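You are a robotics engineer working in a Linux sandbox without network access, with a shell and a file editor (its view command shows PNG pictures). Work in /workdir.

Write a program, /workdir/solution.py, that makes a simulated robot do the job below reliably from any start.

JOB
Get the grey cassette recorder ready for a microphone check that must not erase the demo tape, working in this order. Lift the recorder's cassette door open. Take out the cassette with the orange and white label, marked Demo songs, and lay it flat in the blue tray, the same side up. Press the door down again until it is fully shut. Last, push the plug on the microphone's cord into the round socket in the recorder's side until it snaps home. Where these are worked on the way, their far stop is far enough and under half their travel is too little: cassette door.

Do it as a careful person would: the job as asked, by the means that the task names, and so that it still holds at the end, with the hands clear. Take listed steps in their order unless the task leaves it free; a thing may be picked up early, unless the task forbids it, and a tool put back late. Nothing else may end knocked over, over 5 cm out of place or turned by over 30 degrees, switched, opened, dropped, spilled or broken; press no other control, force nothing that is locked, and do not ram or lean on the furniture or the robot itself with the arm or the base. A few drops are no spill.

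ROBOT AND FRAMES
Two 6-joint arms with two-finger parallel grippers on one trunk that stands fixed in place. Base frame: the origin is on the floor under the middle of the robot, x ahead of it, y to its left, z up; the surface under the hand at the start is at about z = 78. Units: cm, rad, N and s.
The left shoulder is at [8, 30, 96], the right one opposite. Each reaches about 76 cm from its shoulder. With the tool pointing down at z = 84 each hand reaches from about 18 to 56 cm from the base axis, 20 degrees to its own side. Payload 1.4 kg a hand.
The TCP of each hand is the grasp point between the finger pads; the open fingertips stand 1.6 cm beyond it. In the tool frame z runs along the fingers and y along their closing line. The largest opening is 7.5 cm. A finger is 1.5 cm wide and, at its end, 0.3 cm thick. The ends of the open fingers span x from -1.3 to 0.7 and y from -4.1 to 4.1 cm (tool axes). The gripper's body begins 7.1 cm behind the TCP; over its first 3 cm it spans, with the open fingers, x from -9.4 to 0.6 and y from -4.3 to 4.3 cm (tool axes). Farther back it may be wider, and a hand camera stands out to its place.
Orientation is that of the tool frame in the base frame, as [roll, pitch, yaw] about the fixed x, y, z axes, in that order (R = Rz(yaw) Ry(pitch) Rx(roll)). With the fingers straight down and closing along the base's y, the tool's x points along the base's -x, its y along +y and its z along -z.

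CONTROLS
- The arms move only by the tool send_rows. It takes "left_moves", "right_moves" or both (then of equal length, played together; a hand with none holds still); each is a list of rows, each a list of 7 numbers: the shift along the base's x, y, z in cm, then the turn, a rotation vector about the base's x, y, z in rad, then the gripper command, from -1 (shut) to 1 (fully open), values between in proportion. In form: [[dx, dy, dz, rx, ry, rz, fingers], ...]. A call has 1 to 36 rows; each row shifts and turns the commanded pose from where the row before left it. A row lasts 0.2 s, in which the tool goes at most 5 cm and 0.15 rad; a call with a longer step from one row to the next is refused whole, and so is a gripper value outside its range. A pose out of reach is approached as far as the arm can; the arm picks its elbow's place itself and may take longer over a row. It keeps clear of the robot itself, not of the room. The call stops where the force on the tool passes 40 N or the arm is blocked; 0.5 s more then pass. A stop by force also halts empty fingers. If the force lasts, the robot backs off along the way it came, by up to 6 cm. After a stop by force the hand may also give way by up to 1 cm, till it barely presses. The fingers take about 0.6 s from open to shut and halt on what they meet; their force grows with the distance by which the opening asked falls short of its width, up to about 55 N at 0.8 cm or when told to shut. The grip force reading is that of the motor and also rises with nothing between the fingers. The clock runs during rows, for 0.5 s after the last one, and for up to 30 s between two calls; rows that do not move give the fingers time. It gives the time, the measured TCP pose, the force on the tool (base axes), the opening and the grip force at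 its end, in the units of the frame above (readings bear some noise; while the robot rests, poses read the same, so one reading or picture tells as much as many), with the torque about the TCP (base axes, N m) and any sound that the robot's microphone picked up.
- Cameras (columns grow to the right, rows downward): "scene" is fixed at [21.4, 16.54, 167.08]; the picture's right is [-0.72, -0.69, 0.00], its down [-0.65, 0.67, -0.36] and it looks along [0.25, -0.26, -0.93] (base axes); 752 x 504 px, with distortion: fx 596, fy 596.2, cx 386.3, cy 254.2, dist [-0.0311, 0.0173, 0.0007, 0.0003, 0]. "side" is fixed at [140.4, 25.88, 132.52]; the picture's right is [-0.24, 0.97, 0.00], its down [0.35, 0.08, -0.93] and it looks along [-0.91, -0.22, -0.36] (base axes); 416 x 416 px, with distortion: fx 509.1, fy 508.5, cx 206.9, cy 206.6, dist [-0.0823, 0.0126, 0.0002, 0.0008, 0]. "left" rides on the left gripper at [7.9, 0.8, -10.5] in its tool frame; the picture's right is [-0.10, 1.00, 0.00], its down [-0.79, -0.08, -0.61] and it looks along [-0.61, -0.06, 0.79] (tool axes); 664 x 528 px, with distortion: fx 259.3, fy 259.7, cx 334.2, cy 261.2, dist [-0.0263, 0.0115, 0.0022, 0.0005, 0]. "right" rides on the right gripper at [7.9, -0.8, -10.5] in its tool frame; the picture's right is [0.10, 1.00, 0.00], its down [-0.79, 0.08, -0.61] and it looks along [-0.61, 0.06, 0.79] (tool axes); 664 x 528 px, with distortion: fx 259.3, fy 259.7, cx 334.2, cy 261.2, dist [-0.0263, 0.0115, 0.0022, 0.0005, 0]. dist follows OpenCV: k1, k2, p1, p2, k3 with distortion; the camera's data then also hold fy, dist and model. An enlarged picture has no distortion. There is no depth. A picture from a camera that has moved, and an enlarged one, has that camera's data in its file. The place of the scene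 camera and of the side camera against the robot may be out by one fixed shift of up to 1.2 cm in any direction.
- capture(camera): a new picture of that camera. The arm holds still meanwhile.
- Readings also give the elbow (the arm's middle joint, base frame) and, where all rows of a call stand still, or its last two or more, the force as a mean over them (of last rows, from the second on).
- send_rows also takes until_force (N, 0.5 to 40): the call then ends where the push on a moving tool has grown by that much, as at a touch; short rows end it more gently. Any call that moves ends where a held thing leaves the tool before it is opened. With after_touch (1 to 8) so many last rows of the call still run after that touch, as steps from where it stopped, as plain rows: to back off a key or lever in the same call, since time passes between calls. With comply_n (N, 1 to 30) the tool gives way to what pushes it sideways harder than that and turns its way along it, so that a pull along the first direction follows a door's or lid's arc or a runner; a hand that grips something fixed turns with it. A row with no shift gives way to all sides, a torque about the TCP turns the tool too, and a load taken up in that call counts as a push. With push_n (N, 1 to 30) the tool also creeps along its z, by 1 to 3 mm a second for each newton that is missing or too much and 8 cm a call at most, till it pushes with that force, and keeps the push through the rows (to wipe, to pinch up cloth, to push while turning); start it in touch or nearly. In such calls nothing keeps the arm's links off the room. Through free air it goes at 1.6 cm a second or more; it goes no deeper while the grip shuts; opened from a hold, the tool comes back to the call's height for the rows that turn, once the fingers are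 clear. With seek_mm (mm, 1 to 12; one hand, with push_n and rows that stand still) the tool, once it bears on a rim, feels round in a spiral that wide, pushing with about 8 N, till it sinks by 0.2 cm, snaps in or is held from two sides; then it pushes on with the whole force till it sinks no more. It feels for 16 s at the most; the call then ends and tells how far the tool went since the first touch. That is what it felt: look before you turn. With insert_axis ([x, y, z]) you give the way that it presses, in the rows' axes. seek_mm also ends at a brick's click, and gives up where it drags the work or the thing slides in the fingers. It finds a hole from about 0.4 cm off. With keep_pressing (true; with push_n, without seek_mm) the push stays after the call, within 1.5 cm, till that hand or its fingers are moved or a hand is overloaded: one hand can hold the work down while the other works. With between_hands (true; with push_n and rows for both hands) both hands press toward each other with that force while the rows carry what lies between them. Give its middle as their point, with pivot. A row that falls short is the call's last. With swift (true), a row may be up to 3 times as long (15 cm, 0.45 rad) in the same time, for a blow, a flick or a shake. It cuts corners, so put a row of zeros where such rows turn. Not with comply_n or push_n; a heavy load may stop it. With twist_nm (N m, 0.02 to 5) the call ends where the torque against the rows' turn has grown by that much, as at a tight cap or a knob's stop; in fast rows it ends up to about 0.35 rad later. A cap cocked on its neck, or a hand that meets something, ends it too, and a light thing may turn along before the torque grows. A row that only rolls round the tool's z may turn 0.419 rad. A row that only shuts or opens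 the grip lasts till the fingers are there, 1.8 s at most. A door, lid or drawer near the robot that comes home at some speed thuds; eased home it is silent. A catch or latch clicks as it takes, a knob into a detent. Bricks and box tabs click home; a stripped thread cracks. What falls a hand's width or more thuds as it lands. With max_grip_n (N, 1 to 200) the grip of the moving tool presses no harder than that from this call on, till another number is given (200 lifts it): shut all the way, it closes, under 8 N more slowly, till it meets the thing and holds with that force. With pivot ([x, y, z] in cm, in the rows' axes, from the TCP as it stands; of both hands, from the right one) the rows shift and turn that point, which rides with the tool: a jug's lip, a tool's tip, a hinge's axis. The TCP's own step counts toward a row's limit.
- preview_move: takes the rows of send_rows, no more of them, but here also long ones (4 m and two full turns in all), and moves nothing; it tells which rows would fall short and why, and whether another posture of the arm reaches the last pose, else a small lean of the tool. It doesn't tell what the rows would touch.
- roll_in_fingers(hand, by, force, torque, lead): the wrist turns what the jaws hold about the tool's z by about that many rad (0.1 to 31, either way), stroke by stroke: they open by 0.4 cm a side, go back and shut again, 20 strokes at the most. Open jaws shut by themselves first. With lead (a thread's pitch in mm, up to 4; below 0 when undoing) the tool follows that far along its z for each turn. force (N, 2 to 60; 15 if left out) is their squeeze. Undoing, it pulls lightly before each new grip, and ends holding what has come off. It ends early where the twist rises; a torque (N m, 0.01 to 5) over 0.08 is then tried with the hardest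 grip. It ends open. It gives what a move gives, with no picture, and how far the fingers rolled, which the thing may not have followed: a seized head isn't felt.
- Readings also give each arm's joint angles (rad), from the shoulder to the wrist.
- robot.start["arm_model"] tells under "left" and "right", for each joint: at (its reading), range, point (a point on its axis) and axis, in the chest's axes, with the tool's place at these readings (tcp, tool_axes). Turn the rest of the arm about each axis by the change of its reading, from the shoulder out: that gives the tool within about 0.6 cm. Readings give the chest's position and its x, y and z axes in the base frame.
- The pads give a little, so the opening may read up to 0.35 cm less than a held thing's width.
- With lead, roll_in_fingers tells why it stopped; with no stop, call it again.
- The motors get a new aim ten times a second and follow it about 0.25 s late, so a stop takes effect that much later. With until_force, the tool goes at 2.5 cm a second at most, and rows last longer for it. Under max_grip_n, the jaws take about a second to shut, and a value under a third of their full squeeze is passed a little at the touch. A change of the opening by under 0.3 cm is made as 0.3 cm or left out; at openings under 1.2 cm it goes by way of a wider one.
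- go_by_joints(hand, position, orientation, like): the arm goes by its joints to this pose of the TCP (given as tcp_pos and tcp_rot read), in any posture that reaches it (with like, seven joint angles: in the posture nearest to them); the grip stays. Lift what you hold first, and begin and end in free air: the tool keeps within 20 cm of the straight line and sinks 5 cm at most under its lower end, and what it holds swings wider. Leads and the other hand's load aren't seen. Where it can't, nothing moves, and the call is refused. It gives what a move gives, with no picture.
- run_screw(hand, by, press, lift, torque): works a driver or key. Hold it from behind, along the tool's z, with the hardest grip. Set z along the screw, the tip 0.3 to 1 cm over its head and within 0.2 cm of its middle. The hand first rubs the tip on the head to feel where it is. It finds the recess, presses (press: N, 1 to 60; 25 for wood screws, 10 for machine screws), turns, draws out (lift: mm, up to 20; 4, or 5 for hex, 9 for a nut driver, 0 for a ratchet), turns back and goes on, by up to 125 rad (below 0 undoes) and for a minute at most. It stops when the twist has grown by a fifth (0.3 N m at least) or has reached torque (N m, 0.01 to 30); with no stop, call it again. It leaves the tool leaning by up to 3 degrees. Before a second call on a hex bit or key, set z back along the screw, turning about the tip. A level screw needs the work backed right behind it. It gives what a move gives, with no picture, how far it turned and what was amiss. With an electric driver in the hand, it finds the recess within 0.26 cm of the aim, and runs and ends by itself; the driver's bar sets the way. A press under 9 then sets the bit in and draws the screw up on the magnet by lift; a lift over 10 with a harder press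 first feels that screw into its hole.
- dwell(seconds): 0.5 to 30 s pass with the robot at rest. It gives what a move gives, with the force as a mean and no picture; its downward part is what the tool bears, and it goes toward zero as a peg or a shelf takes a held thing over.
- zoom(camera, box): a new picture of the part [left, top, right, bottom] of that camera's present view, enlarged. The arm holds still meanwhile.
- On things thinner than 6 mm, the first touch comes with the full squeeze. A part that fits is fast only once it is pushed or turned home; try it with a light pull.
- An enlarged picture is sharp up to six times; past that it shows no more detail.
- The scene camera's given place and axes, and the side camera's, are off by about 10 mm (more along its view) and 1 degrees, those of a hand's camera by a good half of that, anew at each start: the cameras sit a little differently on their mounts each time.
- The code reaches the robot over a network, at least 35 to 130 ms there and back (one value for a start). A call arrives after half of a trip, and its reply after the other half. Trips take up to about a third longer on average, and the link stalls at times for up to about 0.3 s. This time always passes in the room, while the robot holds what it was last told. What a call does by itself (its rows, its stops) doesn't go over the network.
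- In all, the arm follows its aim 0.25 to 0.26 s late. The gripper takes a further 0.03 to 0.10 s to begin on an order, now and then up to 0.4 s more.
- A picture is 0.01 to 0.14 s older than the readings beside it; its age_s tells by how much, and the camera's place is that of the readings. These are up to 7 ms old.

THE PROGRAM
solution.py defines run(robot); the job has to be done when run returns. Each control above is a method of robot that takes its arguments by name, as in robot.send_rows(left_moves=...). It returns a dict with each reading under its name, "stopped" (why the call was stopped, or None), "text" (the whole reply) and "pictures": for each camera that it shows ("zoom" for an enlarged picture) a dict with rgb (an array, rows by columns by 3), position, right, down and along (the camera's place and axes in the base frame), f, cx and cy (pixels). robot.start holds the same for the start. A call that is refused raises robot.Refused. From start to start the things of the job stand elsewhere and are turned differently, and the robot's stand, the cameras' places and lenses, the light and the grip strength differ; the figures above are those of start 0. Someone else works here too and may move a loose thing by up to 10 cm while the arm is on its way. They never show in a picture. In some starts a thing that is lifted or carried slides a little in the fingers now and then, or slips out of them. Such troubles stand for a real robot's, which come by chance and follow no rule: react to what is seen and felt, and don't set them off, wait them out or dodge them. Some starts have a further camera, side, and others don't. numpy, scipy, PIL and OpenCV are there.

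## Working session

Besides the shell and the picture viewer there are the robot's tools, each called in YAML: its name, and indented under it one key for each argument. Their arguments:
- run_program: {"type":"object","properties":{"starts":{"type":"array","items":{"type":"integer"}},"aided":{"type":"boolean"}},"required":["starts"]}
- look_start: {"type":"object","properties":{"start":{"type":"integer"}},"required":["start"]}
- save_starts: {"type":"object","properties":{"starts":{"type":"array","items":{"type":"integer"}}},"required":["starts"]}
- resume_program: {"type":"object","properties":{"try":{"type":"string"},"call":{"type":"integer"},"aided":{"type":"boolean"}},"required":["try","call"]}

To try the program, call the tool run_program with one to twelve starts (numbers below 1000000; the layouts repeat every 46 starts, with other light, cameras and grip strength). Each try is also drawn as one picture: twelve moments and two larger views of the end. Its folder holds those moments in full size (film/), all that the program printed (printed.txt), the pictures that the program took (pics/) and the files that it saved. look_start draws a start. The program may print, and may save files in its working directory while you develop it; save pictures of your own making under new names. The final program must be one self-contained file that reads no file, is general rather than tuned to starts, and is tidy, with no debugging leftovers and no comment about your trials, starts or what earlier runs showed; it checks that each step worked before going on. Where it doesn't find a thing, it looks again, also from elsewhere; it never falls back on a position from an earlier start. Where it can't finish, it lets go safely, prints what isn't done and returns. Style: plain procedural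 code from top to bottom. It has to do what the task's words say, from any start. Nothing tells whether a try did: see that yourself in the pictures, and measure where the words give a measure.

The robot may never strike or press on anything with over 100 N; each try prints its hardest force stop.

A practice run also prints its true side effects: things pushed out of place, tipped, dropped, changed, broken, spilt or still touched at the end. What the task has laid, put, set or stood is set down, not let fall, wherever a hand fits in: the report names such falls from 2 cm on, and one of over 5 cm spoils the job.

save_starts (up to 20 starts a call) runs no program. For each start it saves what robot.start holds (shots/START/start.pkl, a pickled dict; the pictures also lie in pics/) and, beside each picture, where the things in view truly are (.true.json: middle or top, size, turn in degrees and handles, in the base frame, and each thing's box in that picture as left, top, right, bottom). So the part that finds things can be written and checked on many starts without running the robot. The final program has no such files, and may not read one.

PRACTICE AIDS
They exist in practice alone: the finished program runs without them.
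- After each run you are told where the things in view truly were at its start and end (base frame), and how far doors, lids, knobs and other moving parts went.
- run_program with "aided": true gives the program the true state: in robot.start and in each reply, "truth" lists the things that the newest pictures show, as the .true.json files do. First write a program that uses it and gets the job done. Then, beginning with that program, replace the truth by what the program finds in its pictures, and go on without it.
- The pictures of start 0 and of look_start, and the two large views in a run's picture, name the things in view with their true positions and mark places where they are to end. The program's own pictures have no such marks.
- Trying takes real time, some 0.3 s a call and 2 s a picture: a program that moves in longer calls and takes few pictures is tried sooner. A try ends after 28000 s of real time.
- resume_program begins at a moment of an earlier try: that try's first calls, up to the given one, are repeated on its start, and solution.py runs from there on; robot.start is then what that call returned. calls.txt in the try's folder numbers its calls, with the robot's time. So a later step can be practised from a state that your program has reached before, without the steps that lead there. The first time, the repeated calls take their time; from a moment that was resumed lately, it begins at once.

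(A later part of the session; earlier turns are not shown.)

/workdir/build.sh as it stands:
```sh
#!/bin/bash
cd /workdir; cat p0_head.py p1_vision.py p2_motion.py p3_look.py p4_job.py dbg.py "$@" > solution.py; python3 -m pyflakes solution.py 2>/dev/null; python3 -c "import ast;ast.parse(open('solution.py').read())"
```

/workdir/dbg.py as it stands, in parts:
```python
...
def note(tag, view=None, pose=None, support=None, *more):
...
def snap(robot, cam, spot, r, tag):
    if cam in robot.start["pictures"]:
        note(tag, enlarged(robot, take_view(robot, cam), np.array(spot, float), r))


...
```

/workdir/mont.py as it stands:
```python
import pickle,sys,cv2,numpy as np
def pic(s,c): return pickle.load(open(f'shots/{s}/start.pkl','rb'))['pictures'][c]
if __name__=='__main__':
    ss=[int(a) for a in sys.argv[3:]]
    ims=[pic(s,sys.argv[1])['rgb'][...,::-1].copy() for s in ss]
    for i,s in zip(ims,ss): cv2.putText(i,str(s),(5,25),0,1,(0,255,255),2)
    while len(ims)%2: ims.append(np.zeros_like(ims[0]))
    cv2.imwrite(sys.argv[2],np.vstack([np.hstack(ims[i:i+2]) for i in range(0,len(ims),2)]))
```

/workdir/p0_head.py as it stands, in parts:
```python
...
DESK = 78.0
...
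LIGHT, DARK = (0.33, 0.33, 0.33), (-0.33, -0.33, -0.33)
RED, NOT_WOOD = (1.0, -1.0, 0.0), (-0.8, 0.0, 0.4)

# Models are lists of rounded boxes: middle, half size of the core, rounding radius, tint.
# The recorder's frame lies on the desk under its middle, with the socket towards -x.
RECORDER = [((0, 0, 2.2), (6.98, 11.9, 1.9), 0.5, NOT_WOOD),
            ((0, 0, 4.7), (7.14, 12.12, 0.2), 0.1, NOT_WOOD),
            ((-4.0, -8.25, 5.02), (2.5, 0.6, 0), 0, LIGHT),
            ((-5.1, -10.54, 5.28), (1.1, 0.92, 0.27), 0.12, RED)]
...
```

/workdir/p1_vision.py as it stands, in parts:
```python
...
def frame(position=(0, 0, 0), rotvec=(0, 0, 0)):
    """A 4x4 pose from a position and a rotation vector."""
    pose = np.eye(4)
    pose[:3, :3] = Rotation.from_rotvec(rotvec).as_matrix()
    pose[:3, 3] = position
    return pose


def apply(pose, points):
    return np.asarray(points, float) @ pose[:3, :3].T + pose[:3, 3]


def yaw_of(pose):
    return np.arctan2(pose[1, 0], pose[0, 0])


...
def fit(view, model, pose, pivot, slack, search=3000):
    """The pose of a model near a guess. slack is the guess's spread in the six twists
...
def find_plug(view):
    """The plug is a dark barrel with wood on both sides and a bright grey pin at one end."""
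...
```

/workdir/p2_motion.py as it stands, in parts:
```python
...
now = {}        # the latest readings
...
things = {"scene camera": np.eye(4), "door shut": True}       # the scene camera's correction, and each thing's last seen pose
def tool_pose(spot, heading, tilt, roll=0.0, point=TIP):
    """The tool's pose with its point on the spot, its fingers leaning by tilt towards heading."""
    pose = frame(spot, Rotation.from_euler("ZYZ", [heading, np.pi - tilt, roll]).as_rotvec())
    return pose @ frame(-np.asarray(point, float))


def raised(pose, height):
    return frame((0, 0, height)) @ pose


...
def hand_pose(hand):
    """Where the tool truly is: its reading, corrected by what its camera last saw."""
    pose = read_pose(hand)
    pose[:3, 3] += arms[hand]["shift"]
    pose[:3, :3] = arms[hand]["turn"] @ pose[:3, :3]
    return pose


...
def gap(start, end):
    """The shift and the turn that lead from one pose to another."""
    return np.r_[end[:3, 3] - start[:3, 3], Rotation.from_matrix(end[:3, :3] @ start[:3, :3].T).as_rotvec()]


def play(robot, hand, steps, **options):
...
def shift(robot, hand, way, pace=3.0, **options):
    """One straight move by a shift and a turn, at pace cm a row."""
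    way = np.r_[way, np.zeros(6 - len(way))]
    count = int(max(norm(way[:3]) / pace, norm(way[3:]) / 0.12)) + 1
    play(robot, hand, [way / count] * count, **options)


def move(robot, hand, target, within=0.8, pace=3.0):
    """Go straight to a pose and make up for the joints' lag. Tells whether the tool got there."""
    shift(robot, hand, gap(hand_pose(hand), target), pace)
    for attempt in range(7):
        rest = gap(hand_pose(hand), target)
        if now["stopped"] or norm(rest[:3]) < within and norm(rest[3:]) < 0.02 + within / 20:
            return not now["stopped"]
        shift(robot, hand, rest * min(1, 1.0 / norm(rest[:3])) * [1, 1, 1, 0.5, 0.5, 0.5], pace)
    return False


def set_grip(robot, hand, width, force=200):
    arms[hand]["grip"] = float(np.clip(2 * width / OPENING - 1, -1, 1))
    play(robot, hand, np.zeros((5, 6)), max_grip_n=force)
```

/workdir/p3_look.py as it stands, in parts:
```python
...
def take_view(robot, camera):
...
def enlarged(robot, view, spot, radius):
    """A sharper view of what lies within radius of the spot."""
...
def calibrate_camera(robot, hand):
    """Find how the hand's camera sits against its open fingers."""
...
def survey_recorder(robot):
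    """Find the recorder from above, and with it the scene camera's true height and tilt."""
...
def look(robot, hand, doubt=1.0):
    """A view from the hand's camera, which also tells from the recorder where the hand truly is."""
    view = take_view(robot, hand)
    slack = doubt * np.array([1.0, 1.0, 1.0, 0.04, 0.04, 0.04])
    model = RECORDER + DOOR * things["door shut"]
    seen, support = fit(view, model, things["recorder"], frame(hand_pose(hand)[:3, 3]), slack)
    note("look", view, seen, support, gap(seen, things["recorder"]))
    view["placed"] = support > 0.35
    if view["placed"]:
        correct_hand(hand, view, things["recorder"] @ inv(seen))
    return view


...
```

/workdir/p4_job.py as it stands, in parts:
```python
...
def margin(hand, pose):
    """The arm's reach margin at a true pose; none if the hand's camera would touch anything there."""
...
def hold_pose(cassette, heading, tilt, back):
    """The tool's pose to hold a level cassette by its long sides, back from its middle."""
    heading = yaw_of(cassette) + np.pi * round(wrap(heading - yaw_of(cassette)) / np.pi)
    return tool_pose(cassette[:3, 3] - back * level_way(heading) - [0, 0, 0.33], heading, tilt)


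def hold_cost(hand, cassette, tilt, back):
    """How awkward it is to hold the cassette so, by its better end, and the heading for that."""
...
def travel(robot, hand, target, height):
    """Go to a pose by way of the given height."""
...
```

```bash
cd /workdir && cat p4_job.py && cat dbg.py e4.py e5.py lg.py dev.py
```

```text
# ---------------------------------------------------------------- the cassette

def level_way(heading):
    return np.array([np.cos(heading), np.sin(heading), 0])


def margin(hand, pose):
    """The arm's reach margin at a true pose; none if the hand's camera would touch anything there."""
    x, y, z = apply(inv(things["recorder"]) @ pose, CAMERA)
    if z < 2.2 + (6.2 if abs(x) < 10.7 and -15.7 < y < 19.7 else 1.4):
        return -np.inf
    read = pose.copy()
    read[:3, 3] -= arms[hand]["shift"]
    read[:3, :3] = arms[hand]["turn"].T @ pose[:3, :3]
    return min(reach_margin(hand, read), reach_margin(hand, raised(read, 6)))


def hold_pose(cassette, heading, tilt, back):
    """The tool's pose to hold a level cassette by its long sides, back from its middle."""
    heading = yaw_of(cassette) + np.pi * round(wrap(heading - yaw_of(cassette)) / np.pi)
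    return tool_pose(cassette[:3, 3] - back * level_way(heading) - [0, 0, 0.33], heading, tilt)


def hold_cost(hand, cassette, tilt, back):
    """How awkward it is to hold the cassette so, by its better end, and the heading for that."""
    results = []
    for heading in (yaw_of(cassette), yaw_of(cassette) + np.pi):
        pose = hold_pose(cassette, heading, tilt, back)
        knob = apply(inv(pose) @ things["recorder"], KNOB)
        spare = margin(hand, pose) if abs(abs(knob[1]) - 3.7) > 1.5 or np.hypot(knob[0], knob[2] - 1) > 2.2 else -1
        results.append((tilt + 0.05 * back + 0.15 * max(4 - spare, 0) if spare > 1 else np.inf, heading))
    return min(results)


def plan_transfer(hands, source, target):
    """The easiest way to move the cassette between two poses, or None. The tool may lean less
    at the target than at the source, as the cassette pivots in the fingers when it is set down."""
    best, least = None, np.inf
    for hand in hands:
        for back in (2.0, 3.3):
            for tilt in radians(np.arange(15, 66, 5)):
                cost, heading = hold_cost(hand, source, tilt, back)
                if cost < least:
                    low_tilt = min(tilt, radians(42))
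                    more, low_heading = hold_cost(hand, target, low_tilt, back)
                    if cost + more < least:
                        least = cost + more
                        best = hand, (heading, tilt, back), (low_heading, low_tilt, back)
    return best


def travel(robot, hand, target, height):
    """Go to a pose by way of the given height."""
    here = hand_pose(hand)
    lift = lambda pose: raised(pose, max(height - apply(pose, TIP)[2], 0))
    if norm(gap(here, target)[:2]) > 3:
        move(robot, hand, lift(here), 1.2)
        move(robot, hand, lift(target), 2.0)
    return move(robot, hand, target, 0.6)


def lower(robot, hand, target, heights):
    """Go down to a pose in stages, so that the tool keeps its line."""
    for height in heights:
        move(robot, hand, raised(target, height), 0.12 + height / 10, pace=1.0)
    return gap(hand_pose(hand), target)


def grasp_cassette(robot, hand, hold):
    """Close the fingers on the cassette. Returns its pose in the tool frame, or None."""
    set_grip(robot, hand, OPENING)
    travel(robot, hand, raised(hold_pose(things["cassette"], *hold), 6), DESK + 13)
    for height, doubt in ((3, 1.0), (1.6, 0.4)):
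        if not track(robot, hand, "cassette", CASSETTE, doubt) or margin(hand, hold_pose(things["cassette"], *hold)) < 0.2:
            return None
        move(robot, hand, raised(hold_pose(things["cassette"], *hold), height), 0.3)
    rest = lower(robot, hand, hold_pose(things["cassette"], *hold), (1.0, 0.4, 0))
    note("down", None, None, None, rest)
    if rest[2] < -0.35:
        return None
    set_grip(robot, hand, 0, 25)
    if not 5.9 < now[hand + "_width"] < 6.7:
        return None
    held = inv(hand_pose(hand)) @ things["cassette"]
    held[1, 3] = 0
    return held


def set_cassette_down(robot, hand, hold, target):
    pose = hold_pose(target, *hold)
    rest = lower(robot, hand, pose, (3, 1.5, 0.6, 0))
    note("set", None, None, None, rest)
    shift(robot, hand, (0, 0, -0.4))
    note("set", None, None, None, gap(hand_pose(hand), pose))
    set_grip(robot, hand, 6.9)
    move(robot, hand, raised(hand_pose(hand), 6), pace=1.0)
    things["cassette"] = target


def parking_place(robot):
    spots, room = free_spots(take_view(robot, "scene"))
    worth = np.minimum(room, 2.5) - 0.1 * norm(spots - things["recorder"][:3, 3] + [12, 6, 0], axis=1)
    for spot in spots[np.argsort(-worth)]:
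        place = frame(spot + [0, 0, 0.45])
        if all(hold_cost(hand, place, radians(42), 2.0)[0] < np.inf for hand in arms):
            return place
    raise Unfinished("there is no free place on the desk for the cassette")


def go_home(robot, hand):
    travel(robot, hand, tool_pose((38, SHOULDERS[hand][1], DESK + 14), 0, radians(15)), DESK + 13)


# ---------------------------------------------------------------- the door

def door_pose(angle):
    """The pose of the door's model when it stands open by angle."""
    return things["recorder"] @ frame(HINGE, (-angle, 0, 0)) @ frame(-np.array(HINGE))


def lever_pose(angle, spot):
    """The right hand, rolled so that its lower finger lies flat, with that finger's corner at a spot of the door."""
    tilt = np.interp(angle, radians([8, 45]), radians([56, 75]))
    return tool_pose(apply(door_pose(angle), spot), yaw_of(things["recorder"]) + radians(26), tilt, np.pi / 2,
                     np.add(TIP, (0, -1.5, 0)))


def open_door(robot):
    set_grip(robot, "right", 3.0)
    ready = lever_pose(0, (-3.2, -7.3, 5.3))
    travel(robot, "right", raised(ready, 5), DESK + 13)
    for height, doubt in ((2, 1.0), (1.2, 0.4)):
        look(robot, "right", doubt)
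        move(robot, "right", raised(ready, height), 0.3)
    rest = lower(robot, "right", ready, (0.5, 0))
    note("down", take_view(robot, "right"), None, None, rest)
    for spot in ((-2.4, -6.9, 5.3), (-1.7, -6.6, 5.3), (-1.3, -6.5, 5.4)):
        move(robot, "right", lever_pose(0, spot), 0.15, pace=0.5)
        note("in", None, None, None, gap(hand_pose("right"), lever_pose(0, spot)))
    snap(robot,'side',apply(things["recorder"],(0,-6,6)),7,'side')
    things["door shut"] = False
    for angle in radians([5, 10, 17, 25, 35, 45, 55, 65, 75, 85, 93, 99]):
        spot = (-1.0, -6.55, 5.55)
        move(robot, "right", lever_pose(angle, spot), 0.25, pace=1.0)
        note("arc", take_view(robot, "right") if round(np.degrees(angle)) in (10,35,65,99) else None, None, np.degrees(angle), gap(hand_pose("right"), lever_pose(angle, spot)))
    snap(robot,'side',apply(things["recorder"],(0,0,10)),12,'side')
    shift(robot, "right", (-3, -4, 0))


import pickle
LOG = []
def note(tag, view=None, pose=None, support=None, *more):
    entry = dict(tag=tag, pose=pose, support=support, more=more, now={k: v for k, v in now.items() if k != "pictures"},
                 arms=pickle.loads(pickle.dumps(arms)), things=pickle.loads(pickle.dumps(things)))
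    if view is not None:
        entry["view"] = {k: (v.astype(np.uint8) if k == "image" else v) for k, v in view.items() if isinstance(k, str) and k != "linear"}
    LOG.append(entry)
    with open("log.pkl", "ab") as file:
        pickle.dump(entry, file)


def snap(robot, cam, spot, r, tag):
    if cam in robot.start["pictures"]:
        note(tag, enlarged(robot, take_view(robot, cam), np.array(spot, float), r))


def heard(reply):
    extra = [l for l in reply["text"].split("\n") if not l.startswith(("left", "right", "chest", "t:", "stops so")) and l.strip()]
    if extra:
        note("TEXT", None, None, None, " / ".join(extra)[:300], [k for k in reply if not k.startswith(("left", "right", "chest")) and k not in ("t", "text", "pictures", "stopped")])

def run(robot):
    now.update(robot.start)
    for h in arms: calibrate_camera(robot,h)
    survey_recorder(robot)
    rec=things['recorder'];h='left'
    park=parking_place(robot);note('park',None,park)
    c=apply(rec,(0,-2,6.45))
    move(robot,h,tool_pose(c+[-8,5,9],-.4,radians(35)))
    v=look(robot,h)
    C,q=best_fit(v,CASSETTE,[c],np.zeros(3),1.8);note('cassette',v,C,q)
    things['cassette']=levelled(C,84.45)
    h,a,b=plan_transfer(arms,things['cassette'],park);note('plan',None,None,None,h,np.array(a),np.array(b))
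    if h!='left': go_home(robot,'left')
    held=grasp_cassette(robot,h,a)
    travel(robot,h,raised(hold_pose(park,*b),5),DESK+10)
    look(robot,h)
    set_cassette_down(robot,h,b,park)
    track(robot,h,'cassette',CASSETTE,.5)
    if h=='left': go_home(robot,'left')
    open_door(robot)
    snap(robot,'scene',c,16,'scene')
    note('end',take_view(robot,'right'))

def run(robot):
    now.update(robot.start);h='left'
    calibrate_camera(robot,h)
    survey_recorder(robot)
    rec=things['recorder']
    v=take_view(robot,'scene');P,q=find_plug(v);note('plug',v,P,q)
    things['plug']=P
    hold=lambda P: P@tool_pose((-.9,0,-.48),0,radians(28))
    set_grip(robot,h,4)
    travel(robot,h,raised(hold(P),5),DESK+11)
    for height,doubt in((2,1),(1,.4)):
        v=look(robot,h,doubt);v=enlarged(robot,v,apply(P,(1,0,0)),5)
        P,q=fit(v,plug_outline,P,P,doubt*np.array([.6,.6,0,0,0,.08]));note('plug',v,P,q)
        move(robot,h,raised(hold(P),height),.3)
    note('down',None,None,None,lower(robot,h,hold(P),(.4,0)))
    set_grip(robot,h,0)
    held=inv(hand_pose(h))@P;note('held',None,held)
    sock=rec@frame((-7.7,-3,2.4))
    def at(d): return sock@frame((-4.3+d,0,0))@inv(held)
    held=inv(hold(np.eye(4)))
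    move(robot,h,raised(hand_pose(h),2))
    move(robot,h,at(-2.0),.3)
    v=look(robot,h,.4);v=enlarged(robot,v,sock[:3,3],3);note('plug',v,hand_pose(h)@held)
    move(robot,h,at(-.5),.08,1)
    v=look(robot,h,.2);v=enlarged(robot,v,sock[:3,3],3);note('plug',v,hand_pose(h)@held,None,gap(hand_pose(h),at(-.5)))
    move(robot,h,at(-.4),.06,1)
    v=take_view(robot,h);v=enlarged(robot,v,sock[:3,3],3);note('plug',v,hand_pose(h)@held,None,gap(hand_pose(h),at(-.4)))
    for i in range(16):
        shift(robot,h,rec[:3,0]*.3);note('push',None,None,None,gap(at(0),hand_pose(h)))
        if i in(4,9,15): v=take_view(robot,h);note('plug',enlarged(robot,v,sock[:3,3],3),hand_pose(h)@held)
    set_grip(robot,h,3)
    move(robot,h,raised(hand_pose(h),6))
    v=look(robot,h);note('end',enlarged(robot,v,sock[:3,3],6))
from dev import *
def entries(run):
    f=open(sorted(glob.glob(f'runs/{run}*/**/log.pkl',recursive=True))[0],'rb');L=[]
    while True:
        try: e=pickle.load(f)
        except EOFError: return L
        if 'view' in e: e['view']['image']=e['view']['image'].astype(np.float32)
        L.append(e)
def fm(x):
    if isinstance(x,np.ndarray) and x.shape==(6,): return f'{x[:3]} {np.degrees(x[3:]).round(1)}'
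    if isinstance(x,np.ndarray) and x.shape==(4,4): return f'{x[:3,3]} y{np.degrees(yaw_of(x)):.1f}'
    if isinstance(x,(float,np.floating)): return f'{x:.2f}'
    return str(x)
def line(i,e):
    n=e['now'];h=e.get('view',{}).get('camera','')
    fs=' '.join(f"{k[0]}:{n[k+'_width']:.2f}{n[k+'_contact_force']}" for k in('left','right') if '-f' in sys.argv)
    return f"{i} t{n['t']} {e['tag']} {h} "+' '.join(fm(x) for x in (e['pose'],e['support'],*e['more']) if x is not None)+f" {fs} {n.get('stopped') or ''}"
def picture(i,e):
    v=e['view'];t=e['tag'].split()[0];P=e['pose'];it=[]
    M={'cassette':CASSETTE,'tray':TRAY,'plug':plug_outline,'look':RECORDER+DOOR,'recorder':RECORDER+DOOR,'door':DOOR}
    if P is not None and '-n' not in sys.argv:
        if t in M: it=[(M[t],P,(0,255,0))]
        if t=='fingers': it=[(lambda *_:finger_outline(e['now'][v['camera']+'_width']),P,(0,255,0))]
    if '-n' in sys.argv: v['free'][:]=1
    return draw(v,it,text=f"{i} {e['tag']}")
if __name__=='__main__':
    L=entries(sys.argv[1]);a=[x for x in sys.argv[2:] if x[0]!='-']
    if not a or ':' in a[0]:
        lo,hi=[int(x) if x else None for x in (a[0] if a else ':').split(':')]
        for i,e in list(enumerate(L))[lo:hi]: print(line(i,e))
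    else: grid([picture(int(i),L[int(i)]) for i in a],2,'v/d.png')
import pickle,glob,time,json,sys
for _f in ("p0_head","p1_vision","p2_motion","p3_look","p4_job"): exec(open(f"/workdir/{_f}.py").read())
from dump import load,grid
from summ import things as truth
np.set_printoptions(precision=2,suppress=True,linewidth=170)
def draw(view,items,scale=1,text=''):
    im=(255*(view['image'][...,::-1]/255)**.75).astype(np.uint8).copy()
    im[view['free']==0]//=2
    im=cv2.resize(im,None,fx=scale,fy=scale,interpolation=cv2.INTER_CUBIC if scale>=1 else cv2.INTER_AREA)
    for parts,pose,col in items:
        e=parts(view,pose) if callable(parts) else outline(view,parts,pose,4)
        if len(e[0])==0: continue
        for u in edge_pixels(view,e,pose)[0]:
            if np.abs(u).max()<5000: cv2.circle(im,tuple(np.round(((u+.5)*scale-.5)*16).astype(int)),14,col,-1,cv2.LINE_AA,4)
    cv2.putText(im,text,(5,18),0,.6,(0,255,255),2)
    return im
def tcp(r,h):
    T=np.eye(4);T[:3,:3]=Rotation.from_euler('xyz',r[h+'_tcp_rot']).as_matrix();T[:3,3]=r[h+'_tcp_pos'];return T
def rv(T): return np.degrees(Rotation.from_matrix(T[:3,:3]).as_rotvec())
def placed(parts,T,tint=True):
    return [(apply(T,m),h,r,t if tint else None) for m,h,r,t in parts]
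```

View /workdir/start0/pics/000_scene.png

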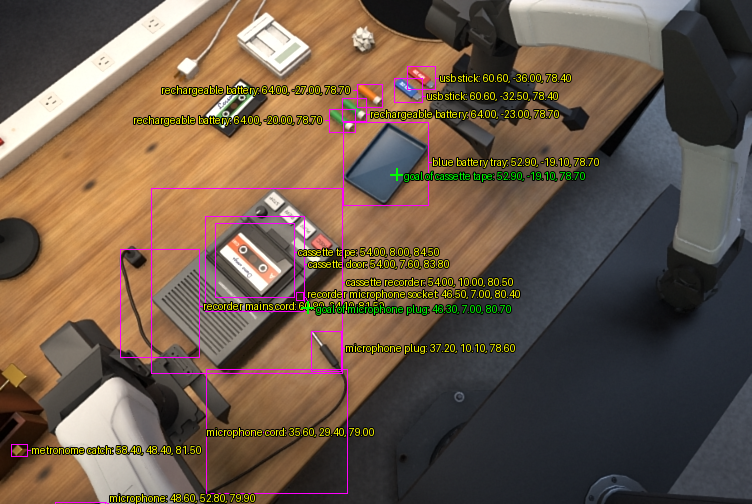

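```bash
cd /workdir && cat t8.py && cat t3.py && cat summ.py && cat dump.py && ls runs runs/008* && cat runs/008*/printed.txt | head -40
```

```text
from dev import *
from multiprocessing import Pool
cv2.setNumThreads(1)
S=pickle.load(open('set.pkl','rb'))
BLUISH=(-.25,0,.65)
base=RECORDER+DOOR
R2=[RECORDER[0],((0,0,4.7),(7.14,12.12,.2),.1,None),((0,0,5.0),(7.22,12.2,0),0,BLUISH)]+RECORDER[2:]+[((0,0,.25),(9,14,.3),0,None)]
bars=[((s*5.82,-1.75,5.46),(.15,4.37,.42),0,DARK) for s in(1,-1)]+[((0,-5.95,5.46),(5.97,.17,.42),0,DARK),DOOR[1]]
nut=[((-7.62,-3,2.4),(.0,.3,.35),.28,(.7,0,-.3))]
V={'base':base,'plate':R2+DOOR,'bars':R2+bars,'nut':R2+DOOR+nut}
def one(a):
    i,name=a;n,v,P,p,q=S[i];v=dict(v);v['image']=v['image'].astype(np.float32);M=V[name];rng=np.random.default_rng(i);out=[]
    sl=np.array([1,1,1,.04,.04,.04])
    out.append(fit(v,M,P,frame(p),sl,0))
    for k in range(3):
        G=varied(P,frame(p),(rng.normal(size=6)*sl)[None])[0]
        out.append(fit(v,M,G,frame(p),sl))
    P0,q0=max(out,key=lambda r:r[1])
    return q0,[(norm(apply(F@inv(P0),p)-p),f) for F,f in out[1:]],P0
for name in sys.argv[1:]:
    t=time.time()
    with Pool(2) as pl: r=pl.map(one,[(i,name) for i in range(len(S))])
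    print(name,f'mean support {np.mean([x[0] for x in r]):.3f} min {min(x[0] for x in r):.2f} fails',sum(o[0]>.3 for x in r for o in x[1]),f'{time.time()-t:.0f}s')
    print('  ',' '.join(f'{S[i][0]}({x[0]:.2f}):{o[0]:.1f}/{o[1]:.2f}' for i,x in enumerate(r) for o in x[1] if o[0]>.3))
    S=[(n,v,x[2],p,x[0]) for (n,v,P,p,q),x in zip(S,r)];pickle.dump(S,open('set.pkl','wb'))
from dev import *
from mont import pic
from multiprocessing import Pool
cv2.setNumThreads(1)
def one(s):
    T={t['name']:t for t in truth(s)};v=make_view(pic(s,'scene'));t0=time.time()
    c=np.array(T['cassette door']['centre'])+[0,2.4,0];c[2]=78
    R,q=find_recorder(v)
    if R is None: return f'{s} no recorder'
    o=f'{s:2d} rec {q:.2f} {R[:3,3]-c} {rv(R)}'
    v['pose']=frame(c)@inv(R)@v['pose']
    def rep(n,res,per,off=0):
        P,q=res
        if P is None: return f' |{n[-4:]} NONE'
        return f' |{n[-4:]} {q:.2f} {(P[:2,3]-T[n]["centre"][:2])} {np.degrees(wrap(yaw_of(P)-radians(T[n]["yaw"]+off),per)):.0f}'
    o+=rep('microphone plug',find_plug(v),2*np.pi,90)
    return o+f' {time.time()-t0:.0f}s'
np.set_printoptions(precision=1,suppress=True,sign='+',floatmode='fixed')
with Pool(2) as p:
    for o in p.map(one,[int(a) for a in sys.argv[1:]] or range(36)): print(o)
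import json,pickle,glob,sys
import numpy as np
def things(s):
    out={}
    for f in sorted(glob.glob(f'shots/{s}/pics/*.true.json')):
        for t in json.load(open(f))['things']:
            out.setdefault((t['name'],tuple(t['centre'])),t)
    return list(out.values())
if __name__=='__main__':
  names={}
  for s in range(36):
    d=pickle.load(open(f'shots/{s}/start.pkl','rb'))
    T=things(s)
    for t in T: names[t['name']]=names.get(t['name'],0)+1
    g=lambda n:[t for t in T if t['name']==n]
    line=f"{s:2d} cams={list(d['pictures'])[3:]} "
    for n in ['cassette recorder','cassette tape','blue battery tray','microphone plug','recorder microphone socket','microphone']:
        for t in g(n): line+=f"|{n.split()[-1][:4]} {t['centre']} {t.get('yaw')} "
    print(line)
    print('     ',d['left_tcp_pos'],d['right_tcp_pos'],d['chest position'],d['pictures']['scene']['position'],d['pictures']['scene']['along'],d['pictures']['scene']['f'],d['pictures']['scene']['rgb'].shape if 'rgb' in d['pictures']['scene'] else '', d['pictures']['left']['f'], d['pictures']['left']['rgb'].shape, [t['size'] for t in g('cassette recorder')+g('blue battery tray')+g('microphone plug')])
  print(names)
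import pickle,sys,cv2,numpy as np,glob
def load(run):
    return pickle.load(open(glob.glob(f'runs/{run}*/**/log.pkl',recursive=True)[0],'rb'))
def grid(ims,n,path,gamma=1.):
    h=max(i.shape[0] for i in ims);w=max(i.shape[1] for i in ims)
    ims=[np.pad(i,((0,h-i.shape[0]),(0,w-i.shape[1]),(0,0))) for i in ims]
    while len(ims)%n: ims.append(np.zeros_like(ims[0]))
    g=np.vstack([np.hstack(ims[i:i+n]) for i in range(0,len(ims),n)])
    cv2.imwrite(path,(255*(g/255.)**gamma).astype(np.uint8))
if __name__=='__main__':
    L=dict(load(sys.argv[1]));ims=[]
    for n in sys.argv[2:]:
        p=list(L[n]['pictures'].values())[0];i=p['rgb'][...,::-1].copy();cv2.putText(i,n,(5,20),0,.7,(0,255,255),2);ims.append(i)
    grid(ims,2,'v/d.png',.7)
runs:
003_start0
004_start13
004_start22
005_start0
006_start0
007_start0
008_start13

runs/008_start13:
calls.txt
film
film.png
log.pkl
pics
printed.txt
solution.py
```

```bash
cd /workdir && python3 - <<'E'
import re
s=open('p0_head.py').read()
s=s.replace('''RED, NOT_WOOD = (1.0, -1.0, 0.0), (-0.8, 0.0, 0.4)''','''RED, NOT_WOOD, BLUISH = (1.0, -1.0, 0.0), (-0.8, 0.0, 0.4), (-0.25, 0.0, 0.65)''')
s=s.replace('''# Models are lists of rounded boxes: middle, half size of the core, rounding radius, tint.
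''','''# Models are lists of rounded boxes: middle, half size of the core, rounding radius, tint.
# A box without a tint only hides what lies behind it.
''')
s=s.replace('''            ((0, 0, 4.7), (7.14, 12.12, 0.2), 0.1, NOT_WOOD),
''','''            ((0, 0, 0.25), (9, 14, 0.3), 0, None),
            ((0, 0, 4.7), (7.14, 12.12, 0.2), 0.1, None),
            ((0, 0, 5.0), (7.22, 12.2, 0), 0, BLUISH),
''')
open('p0_head.py','w').write(s)
E
cat > t9.py <<'E'
from dev import *
recs=[(54,10),(54,15),(59,10),(59,15),(64,0),(64,10),(69,5)]
for r in recs:
    R=things['recorder']=frame((*r,78));o=f'{r} '
    for h in arms:
        o+=f'\n  {h} plug/socket by tilt:'
        for t in (20,28,35,42):
            P=R@frame((-16.8,.1,.6),(0,0,radians(-11)));g=tool_pose((-.9,0,-.48),0,radians(t))
            S=R@frame((-9.4,-3,2.4));s=1 if h=='right' else -1
            o+=f' {t}:{margin(h,P@g):.0f}/{margin(h,S@g):.0f}/{margin(h,S@frame(rotvec=(s*.45,0,0))@g):.0f}'
        o+=' press:'
        for hd in (30,45):
          for t in (35,45,55,65):
            o+=f' {hd},{t}:{margin(h,tool_pose(apply(R,(0,-1,6)),s*radians(hd),radians(t))):.0f}'
    print(o)
for s in range(36):
    T={t['name']:t for t in truth(s)};c=np.array(T['cassette door']['centre'])+[0,2.4,0];c[2]=78
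    things['recorder']=frame(c);t=T['blue battery tray'];Y=frame((*t['centre'][:2],78.7),(0,0,radians(t['yaw'])))
    best=[(np.degrees(tl),b) for b in(2,3.3,4.2) for tl in radians(np.arange(15,51,5)) if hold_cost('right',Y,tl,b)[0]<9]
    m=max(margin('right',hold_pose(Y,yaw_of(Y)+k,tl,b)) for k in(0,np.pi) for b in(2,3.3) for tl in radians(np.arange(15,46,5)))
    if m<5: print(s,c[:2],t['centre'][:2],t['yaw'],f'{m:.1f}',np.array(best[:1]))
E
python3 t9.py
```

```text
(54, 10) 
  left plug/socket by tilt: 20:10/8/11 28:8/10/10 35:7/11/8 42:6/10/7 press: 30,35:8 30,45:12 30,55:11 30,65:9 45,35:7 45,45:11 45,55:11 45,65:9
  right plug/socket by tilt: 20:3/1/9 28:4/4/12 35:5/6/12 42:6/8/11 press: 30,35:-1 30,45:3 30,55:8 30,65:11 45,35:-1 45,45:4 45,55:8 45,65:11
(54, 15) 
  left plug/socket by tilt: 20:8/8/10 28:7/10/9 35:6/10/8 42:4/8/6 press: 30,35:9 30,45:12 30,55:10 30,65:8 45,35:8 45,45:11 45,55:11 45,65:9
  right plug/socket by tilt: 20:-1/-3/6 28:-0/-0/8 35:1/2/10 42:2/4/11 press: 30,35:-4 30,45:0 30,55:4 30,65:8 45,35:-4 45,45:0 45,55:5 45,65:8
(59, 10) 
  left plug/socket by tilt: 20:9/6/10 28:10/9/12 35:9/11/11 42:7/11/9 press: 30,35:4 30,45:8 30,55:12 30,65:10 45,35:3 45,45:7 45,55:11 45,65:10
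  right plug/socket by tilt: 20:0/-2/5 28:2/0/8 35:3/3/10 42:5/5/12 press: 30,35:-5 30,45:-0 30,55:4 30,65:8 45,35:-5 45,45:-0 45,55:4 45,65:8
(59, 15) 
  left plug/socket by tilt: 20:10/7/10 28:9/10/11 35:7/12/10 42:6/10/8 press: 30,35:5 30,45:9 30,55:12 30,65:9 45,35:4 45,45:8 45,55:10 45,65:10
  right plug/socket by tilt: 20:-4/-6/2 28:-2/-3/5 35:-1/-1/7 42:0/1/9 press: 30,35:-8 30,45:-3 30,55:1 30,65:4 45,35:-8 45,45:-3 45,55:1 45,65:5
(64, 0) 
  left plug/socket by tilt: 20:5/-3/3 28:8/-0/6 35:11/2/8 42:12/5/11 press: 30,35:-5 30,45:-0 30,55:4 30,65:8 45,35:-5 45,45:-1 45,55:3 45,65:7
  right plug/socket by tilt: 20:4/-0/5 28:6/3/8 35:8/6/11 42:9/8/12 press: 30,35:-4 30,45:1 30,55:5 30,65:9 45,35:-4 45,45:-0 45,55:4 45,65:8
(64, 10) 
  left plug/socket by tilt: 20:9/2/6 28:11/5/10 35:11/8/13 42:9/11/12 press: 30,35:-1 30,45:4 30,55:8 30,65:11 45,35:-2 45,45:2 45,55:6 45,65:10
  right plug/socket by tilt: 20:-3/-6/1 28:-1/-3/4 35:1/-1/6 42:2/2/8 press: 30,35:-9 30,45:-4 30,55:0 30,65:4 45,35:-9 45,45:-4 45,55:-0 45,65:3
(69, 5) 
  left plug/socket by tilt: 20:4/-5/0 28:7/-2/4 35:10/1/6 42:13/4/9 press: 30,35:-7 30,45:-3 30,55:2 30,65:5 45,35:-8 45,45:-4 45,55:0 45,65:4
  right plug/socket by tilt: 20:-3/-7/-1 28:-1/-4/2 35:1/-1/5 42:3/2/7 press: 30,35:-10 30,45:-6 30,55:-2 30,65:2 45,35:-11 45,45:-6 45,55:-2 45,65:1
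0 [54. 10.] [52.9, -19.1] 98.0 2.8 [[15.  2.]]
2 [54. 15.] [52.0, -18.3] 97.0 3.3 [[15.  2.]]
5 [64. 10.] [53.0, -16.0] -79.0 2.4 [[15.  2.]]
7 [64. 10.] [52.2, -12.9] 93.0 4.8 [[15.  2.]]
12 [59. 10.] [59.5, -11.1] -92.0 -0.1 []
23 [69.  5.] [54.6, -24.9] 111.0 4.2 [[15.  2.]]
24 [59. 15.] [53.2, -20.6] 117.0 4.7 [[15.  2.]]
26 [64. 10.] [51.1, -12.6] -76.0 2.9 [[15.  2.]]
28 [59. 10.] [69.4, -8.5] -2.0 2.1 [[45.   3.3]]
29 [54. 10.] [52.7, -14.2] 122.0 3.5 [[15.  2.]]
33 [64. 10.] [51.1, -14.1] -83.0 4.0 [[15.  2.]]
```

```bash
cd /workdir && python3 - <<'E'
s=open('p2_motion.py').read()
a=s.index('def move(');b=s.index('def set_grip')
s=s[:a]+'''def move(robot, hand, target, within=0.8, pace=3.0):
    """Go straight to a pose and make up for the joints' lag. Tells whether the tool got there."""
    shift(robot, hand, gap(hand_pose(hand), target), pace)
    aim = hand_pose(hand)[:3, 3]
    for _ in range(7):
        rest = gap(hand_pose(hand), target)
        if now["stopped"] or norm(rest[:3]) < within and norm(rest[3:]) < 0.02 + within / 20:
            return not now["stopped"]
        unanswered = aim - hand_pose(hand)[:3, 3]
        if norm(unanswered) > 1.6:
            shift(robot, hand, -unanswered)
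            break
        step = rest * min(1, 0.8 / norm(rest[:3])) * [1, 1, 1, 0.5, 0.5, 0.5]
        aim += step[:3]
        shift(robot, hand, step, pace)
    return False


def glide(robot, hand, target, way, step=0.3, push=1.4):
    """Creep along a direction up to a pose, steering onto the line through it. Gives up when
    the command has run ahead of the tool by push. Returns the distance that is left."""
    way = np.asarray(way, float)
    rest = gap(hand_pose(hand), target)
    commanded = rest[:3] @ way
    while True:
        left = rest[:3] @ way
        if left < 0.04 or left - commanded > push:
            return left
        advance = min(step, left + 0.03)
        aside = 0.6 * (rest[:3] - left * way)
        play(robot, hand, [np.r_[advance * way + aside.clip(-0.4, 0.4), 0.4 * rest[3:].clip(-0.05, 0.05)]])
        commanded -= advance
        rest = gap(hand_pose(hand), target)
        note("glide", None, None, None, rest, left - commanded)
        if now["stopped"]:
            return rest[:3] @ way


'''+s[b:]
open('p2_motion.py','w').write(s)
s=open('p3_look.py').read()
s=s.replace('view["placed"] = support > 0.35','view["placed"] = support > 0.45')
open('p3_look.py','w').write(s)
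E
cat > e6.py <<'E'

def run(robot):
    now.update(robot.start);h='left'
    calibrate_camera(robot,h)
    survey_recorder(robot)
    rec=things['recorder']
    v=take_view(robot,'scene');P,q=find_plug(v);note('plug',v,P,q)
    g=tool_pose((-.3,0,-.48),0,radians(35))
    travel(robot,h,raised(P@g,10),DESK+11)
    v=look(robot,h,1);v=enlarged(robot,v,apply(P,(1,0,0)),6)
    P,q=fit(v,plug_outline,P,P,np.array([.8,.8,0,0,0,.08]));note('plug',v,P,q)
    set_grip(robot,h,3.5)
    move(robot,h,raised(P@g,2.5),.3)
    v=enlarged(robot,take_view(robot,h),apply(P,(1,0,0)),4.5)
    P,q=fit(v,plug_outline,P,P,np.array([.4,.4,.2,0,0,.04]));note('plug',v,P,q)
    note('down',None,None,None,glide(robot,h,raised(P@g,-.5),(0,0,-1),push=1.0))
    set_grip(robot,h,0)
    held=inv(hand_pose(h))@P;note('held',None,held)
    held=inv(g)
    sock=rec@frame((-7.65,-3,2.4))
    def at(d): return sock@frame((-4.3+d,0,0),(-.5,0,0))@inv(held)
    move(robot,h,raised(hand_pose(h),3))
    v=enlarged(robot,take_view(robot,h),apply(hand_pose(h)@held,(1,0,0)),3.5)
    P=hand_pose(h)@held
    P,q=fit(v,plug_outline,P,P,np.array([.3,.05,.2,0,.1,.03]));note('plug',v,P,q,gap(np.eye(4),inv(hand_pose(h)@held)@P))
    held=inv(hand_pose(h))@P
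    move(robot,h,raised(at(-2.0),7),.5)
    look(robot,h,.6)
    move(robot,h,at(-2.0),.3)
    v=take_view(robot,h);note('look',v,rec);v=enlarged(robot,v,sock[:3,3],3);note('plug',v,hand_pose(h)@held)
    glide(robot,h,at(-.5),rec[:3,0])
    v=take_view(robot,h);v=enlarged(robot,v,sock[:3,3],2);note('plug',v,hand_pose(h)@held,None,gap(hand_pose(h),at(-.5)))
    snap(robot,'side',sock[:3,3],8,'side')
    glide(robot,h,at(2.6),rec[:3,0],push=2.0)
    v=take_view(robot,h);note('plug',enlarged(robot,v,sock[:3,3],3),hand_pose(h)@held)
    set_grip(robot,h,3)
    move(robot,h,raised(hand_pose(h),6))
    v=look(robot,h);note('end',enlarged(robot,v,sock[:3,3],6))
E
./build.sh e6.py
```

```text
(no output)
```

run_program:
  starts: [13]

```text
start 13: the program ran to its end; ended at 54 s after 64 calls; force stops 1, the hardest at 40 N; side effects: none; picture: runs/009_start13/film.png
truly, at the start (base frame, cm): cassette door middle [54.0, 7.6, 83.8], turned to -0.0 degrees (shut 0.0, open 100.0); cassette tape middle [54.0, 8.0, 84.5], turned 0.0 degrees; blue battery tray middle [51.8, -19.7, 78.7], turned -33.0 degrees; microphone plug middle [37.2, 10.1, 78.6], turned -100.0 degrees; recorder microphone socket middle [46.5, 7.0, 80.4], turned -90.0 degrees; microphone cord middle [35.6, 29.4, 79.0]; recorder mains cord middle [60.9, 24.1, 81.5]; usb stick middle [60.6, -32.5, 78.4], turned 90.0 degrees; usb stick middle [60.6, -36.0, 78.4], turned 90.0 degrees; cassette recorder middle [54.0, 10.0, 80.5], turned 0.0 degrees; rechargeable battery middle [64.0, -27.0, 78.7], turned -180.0 degrees; tempo weight middle [60.4, 46.7, 92.2], slid to 4.0 (shut 0.0, open 8.5); metronome catch middle [58.4, 48.4, 81.5], slid to 1.59 (shut 0.0, open 1.6); rechargeable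 battery middle [64.0, -23.0, 78.7], turned -180.0 degrees; microphone middle [48.6, 52.8, 79.9], turned 145.0 degrees; rechargeable battery middle [64.0, -20.0, 78.7], turned -180.0 degrees
truly, at the end (base frame, cm): cassette door middle [54.0, 7.6, 83.8], turned to -0.0 degrees (shut 0.0, open 100.0); cassette tape middle [54.0, 8.0, 84.5], turned 0.0 degrees; blue battery tray middle [51.8, -19.7, 78.7], turned -33.0 degrees; microphone plug middle [44.3, 6.9, 80.2], turned -89.0 degrees; recorder microphone socket middle [46.5, 7.0, 80.4], turned -90.0 degrees; recorder record button middle [48.9, -0.6, 83.2], slid to -0.0 (shut 0.0, open 0.3); recorder play button middle [52.3, -0.6, 83.2], slid to -0.0 (shut 0.0, open 0.3); cassette recorder middle [54.0, 10.0, 80.5], turned 0.0 degrees; recorder rewind button middle [55.7, -0.6, 83.2], slid to -0.0 (shut 0.0, open 0.3); recorder volume knob middle [59.2, 2.0, 83.7], turned to 135.0 degrees (shut 0.0, open 270.0); recorder stop button middle [59.1, -0.6, 83.2], slid to -0.0 (shut 0.0, open 0.3); microphone cord middle [41.6, 24.8, 78.6]; usb stick middle [60.6, -32.5, 78.4], turned 90.0 degrees; usb stick middle [60.6, -36.0, 78.4], turned 90.0 degrees; recorder mains cord middle [60.9, 24.1, 81.5]; rechargeable battery middle [64.0, -27.0, 78.7], turned -180.0 degrees
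truly, parts that move: cassette door turns from 0 (shut) to 100 (open) degrees: -0 at the start, -0 to -0 on the way, -0 at the end; tempo weight slides from 0 (shut) to 85 (open) mm: 40 at the start, 40 to 40 on the way, 40 at the end; metronome catch slides from 0 (shut) to 16 (open) mm: 15.9 at the start, 15.9 to 15.9 on the way, 15.9 at the end; recorder record button slides from 0 (shut) to 3 (open) mm: -0 at the start, -0 to -0 on the way, -0 at the end; recorder play button slides from 0 (shut) to 3 (open) mm: -0 at the start, -0 to -0 on the way, -0 at the end; recorder rewind button slides from 0 (shut) to 3 (open) mm: -0 at the start, -0 to -0 on the way, -0 at the end; recorder volume knob turns from 0 (shut) to 270 (open) degrees: 135 at the start, 135 to 135 on the way, 135 at the end; recorder stop button slides from 0 (shut) to 3 (open) mm: -0 at the start, -0 to -0 on the way, -0 at the end
```

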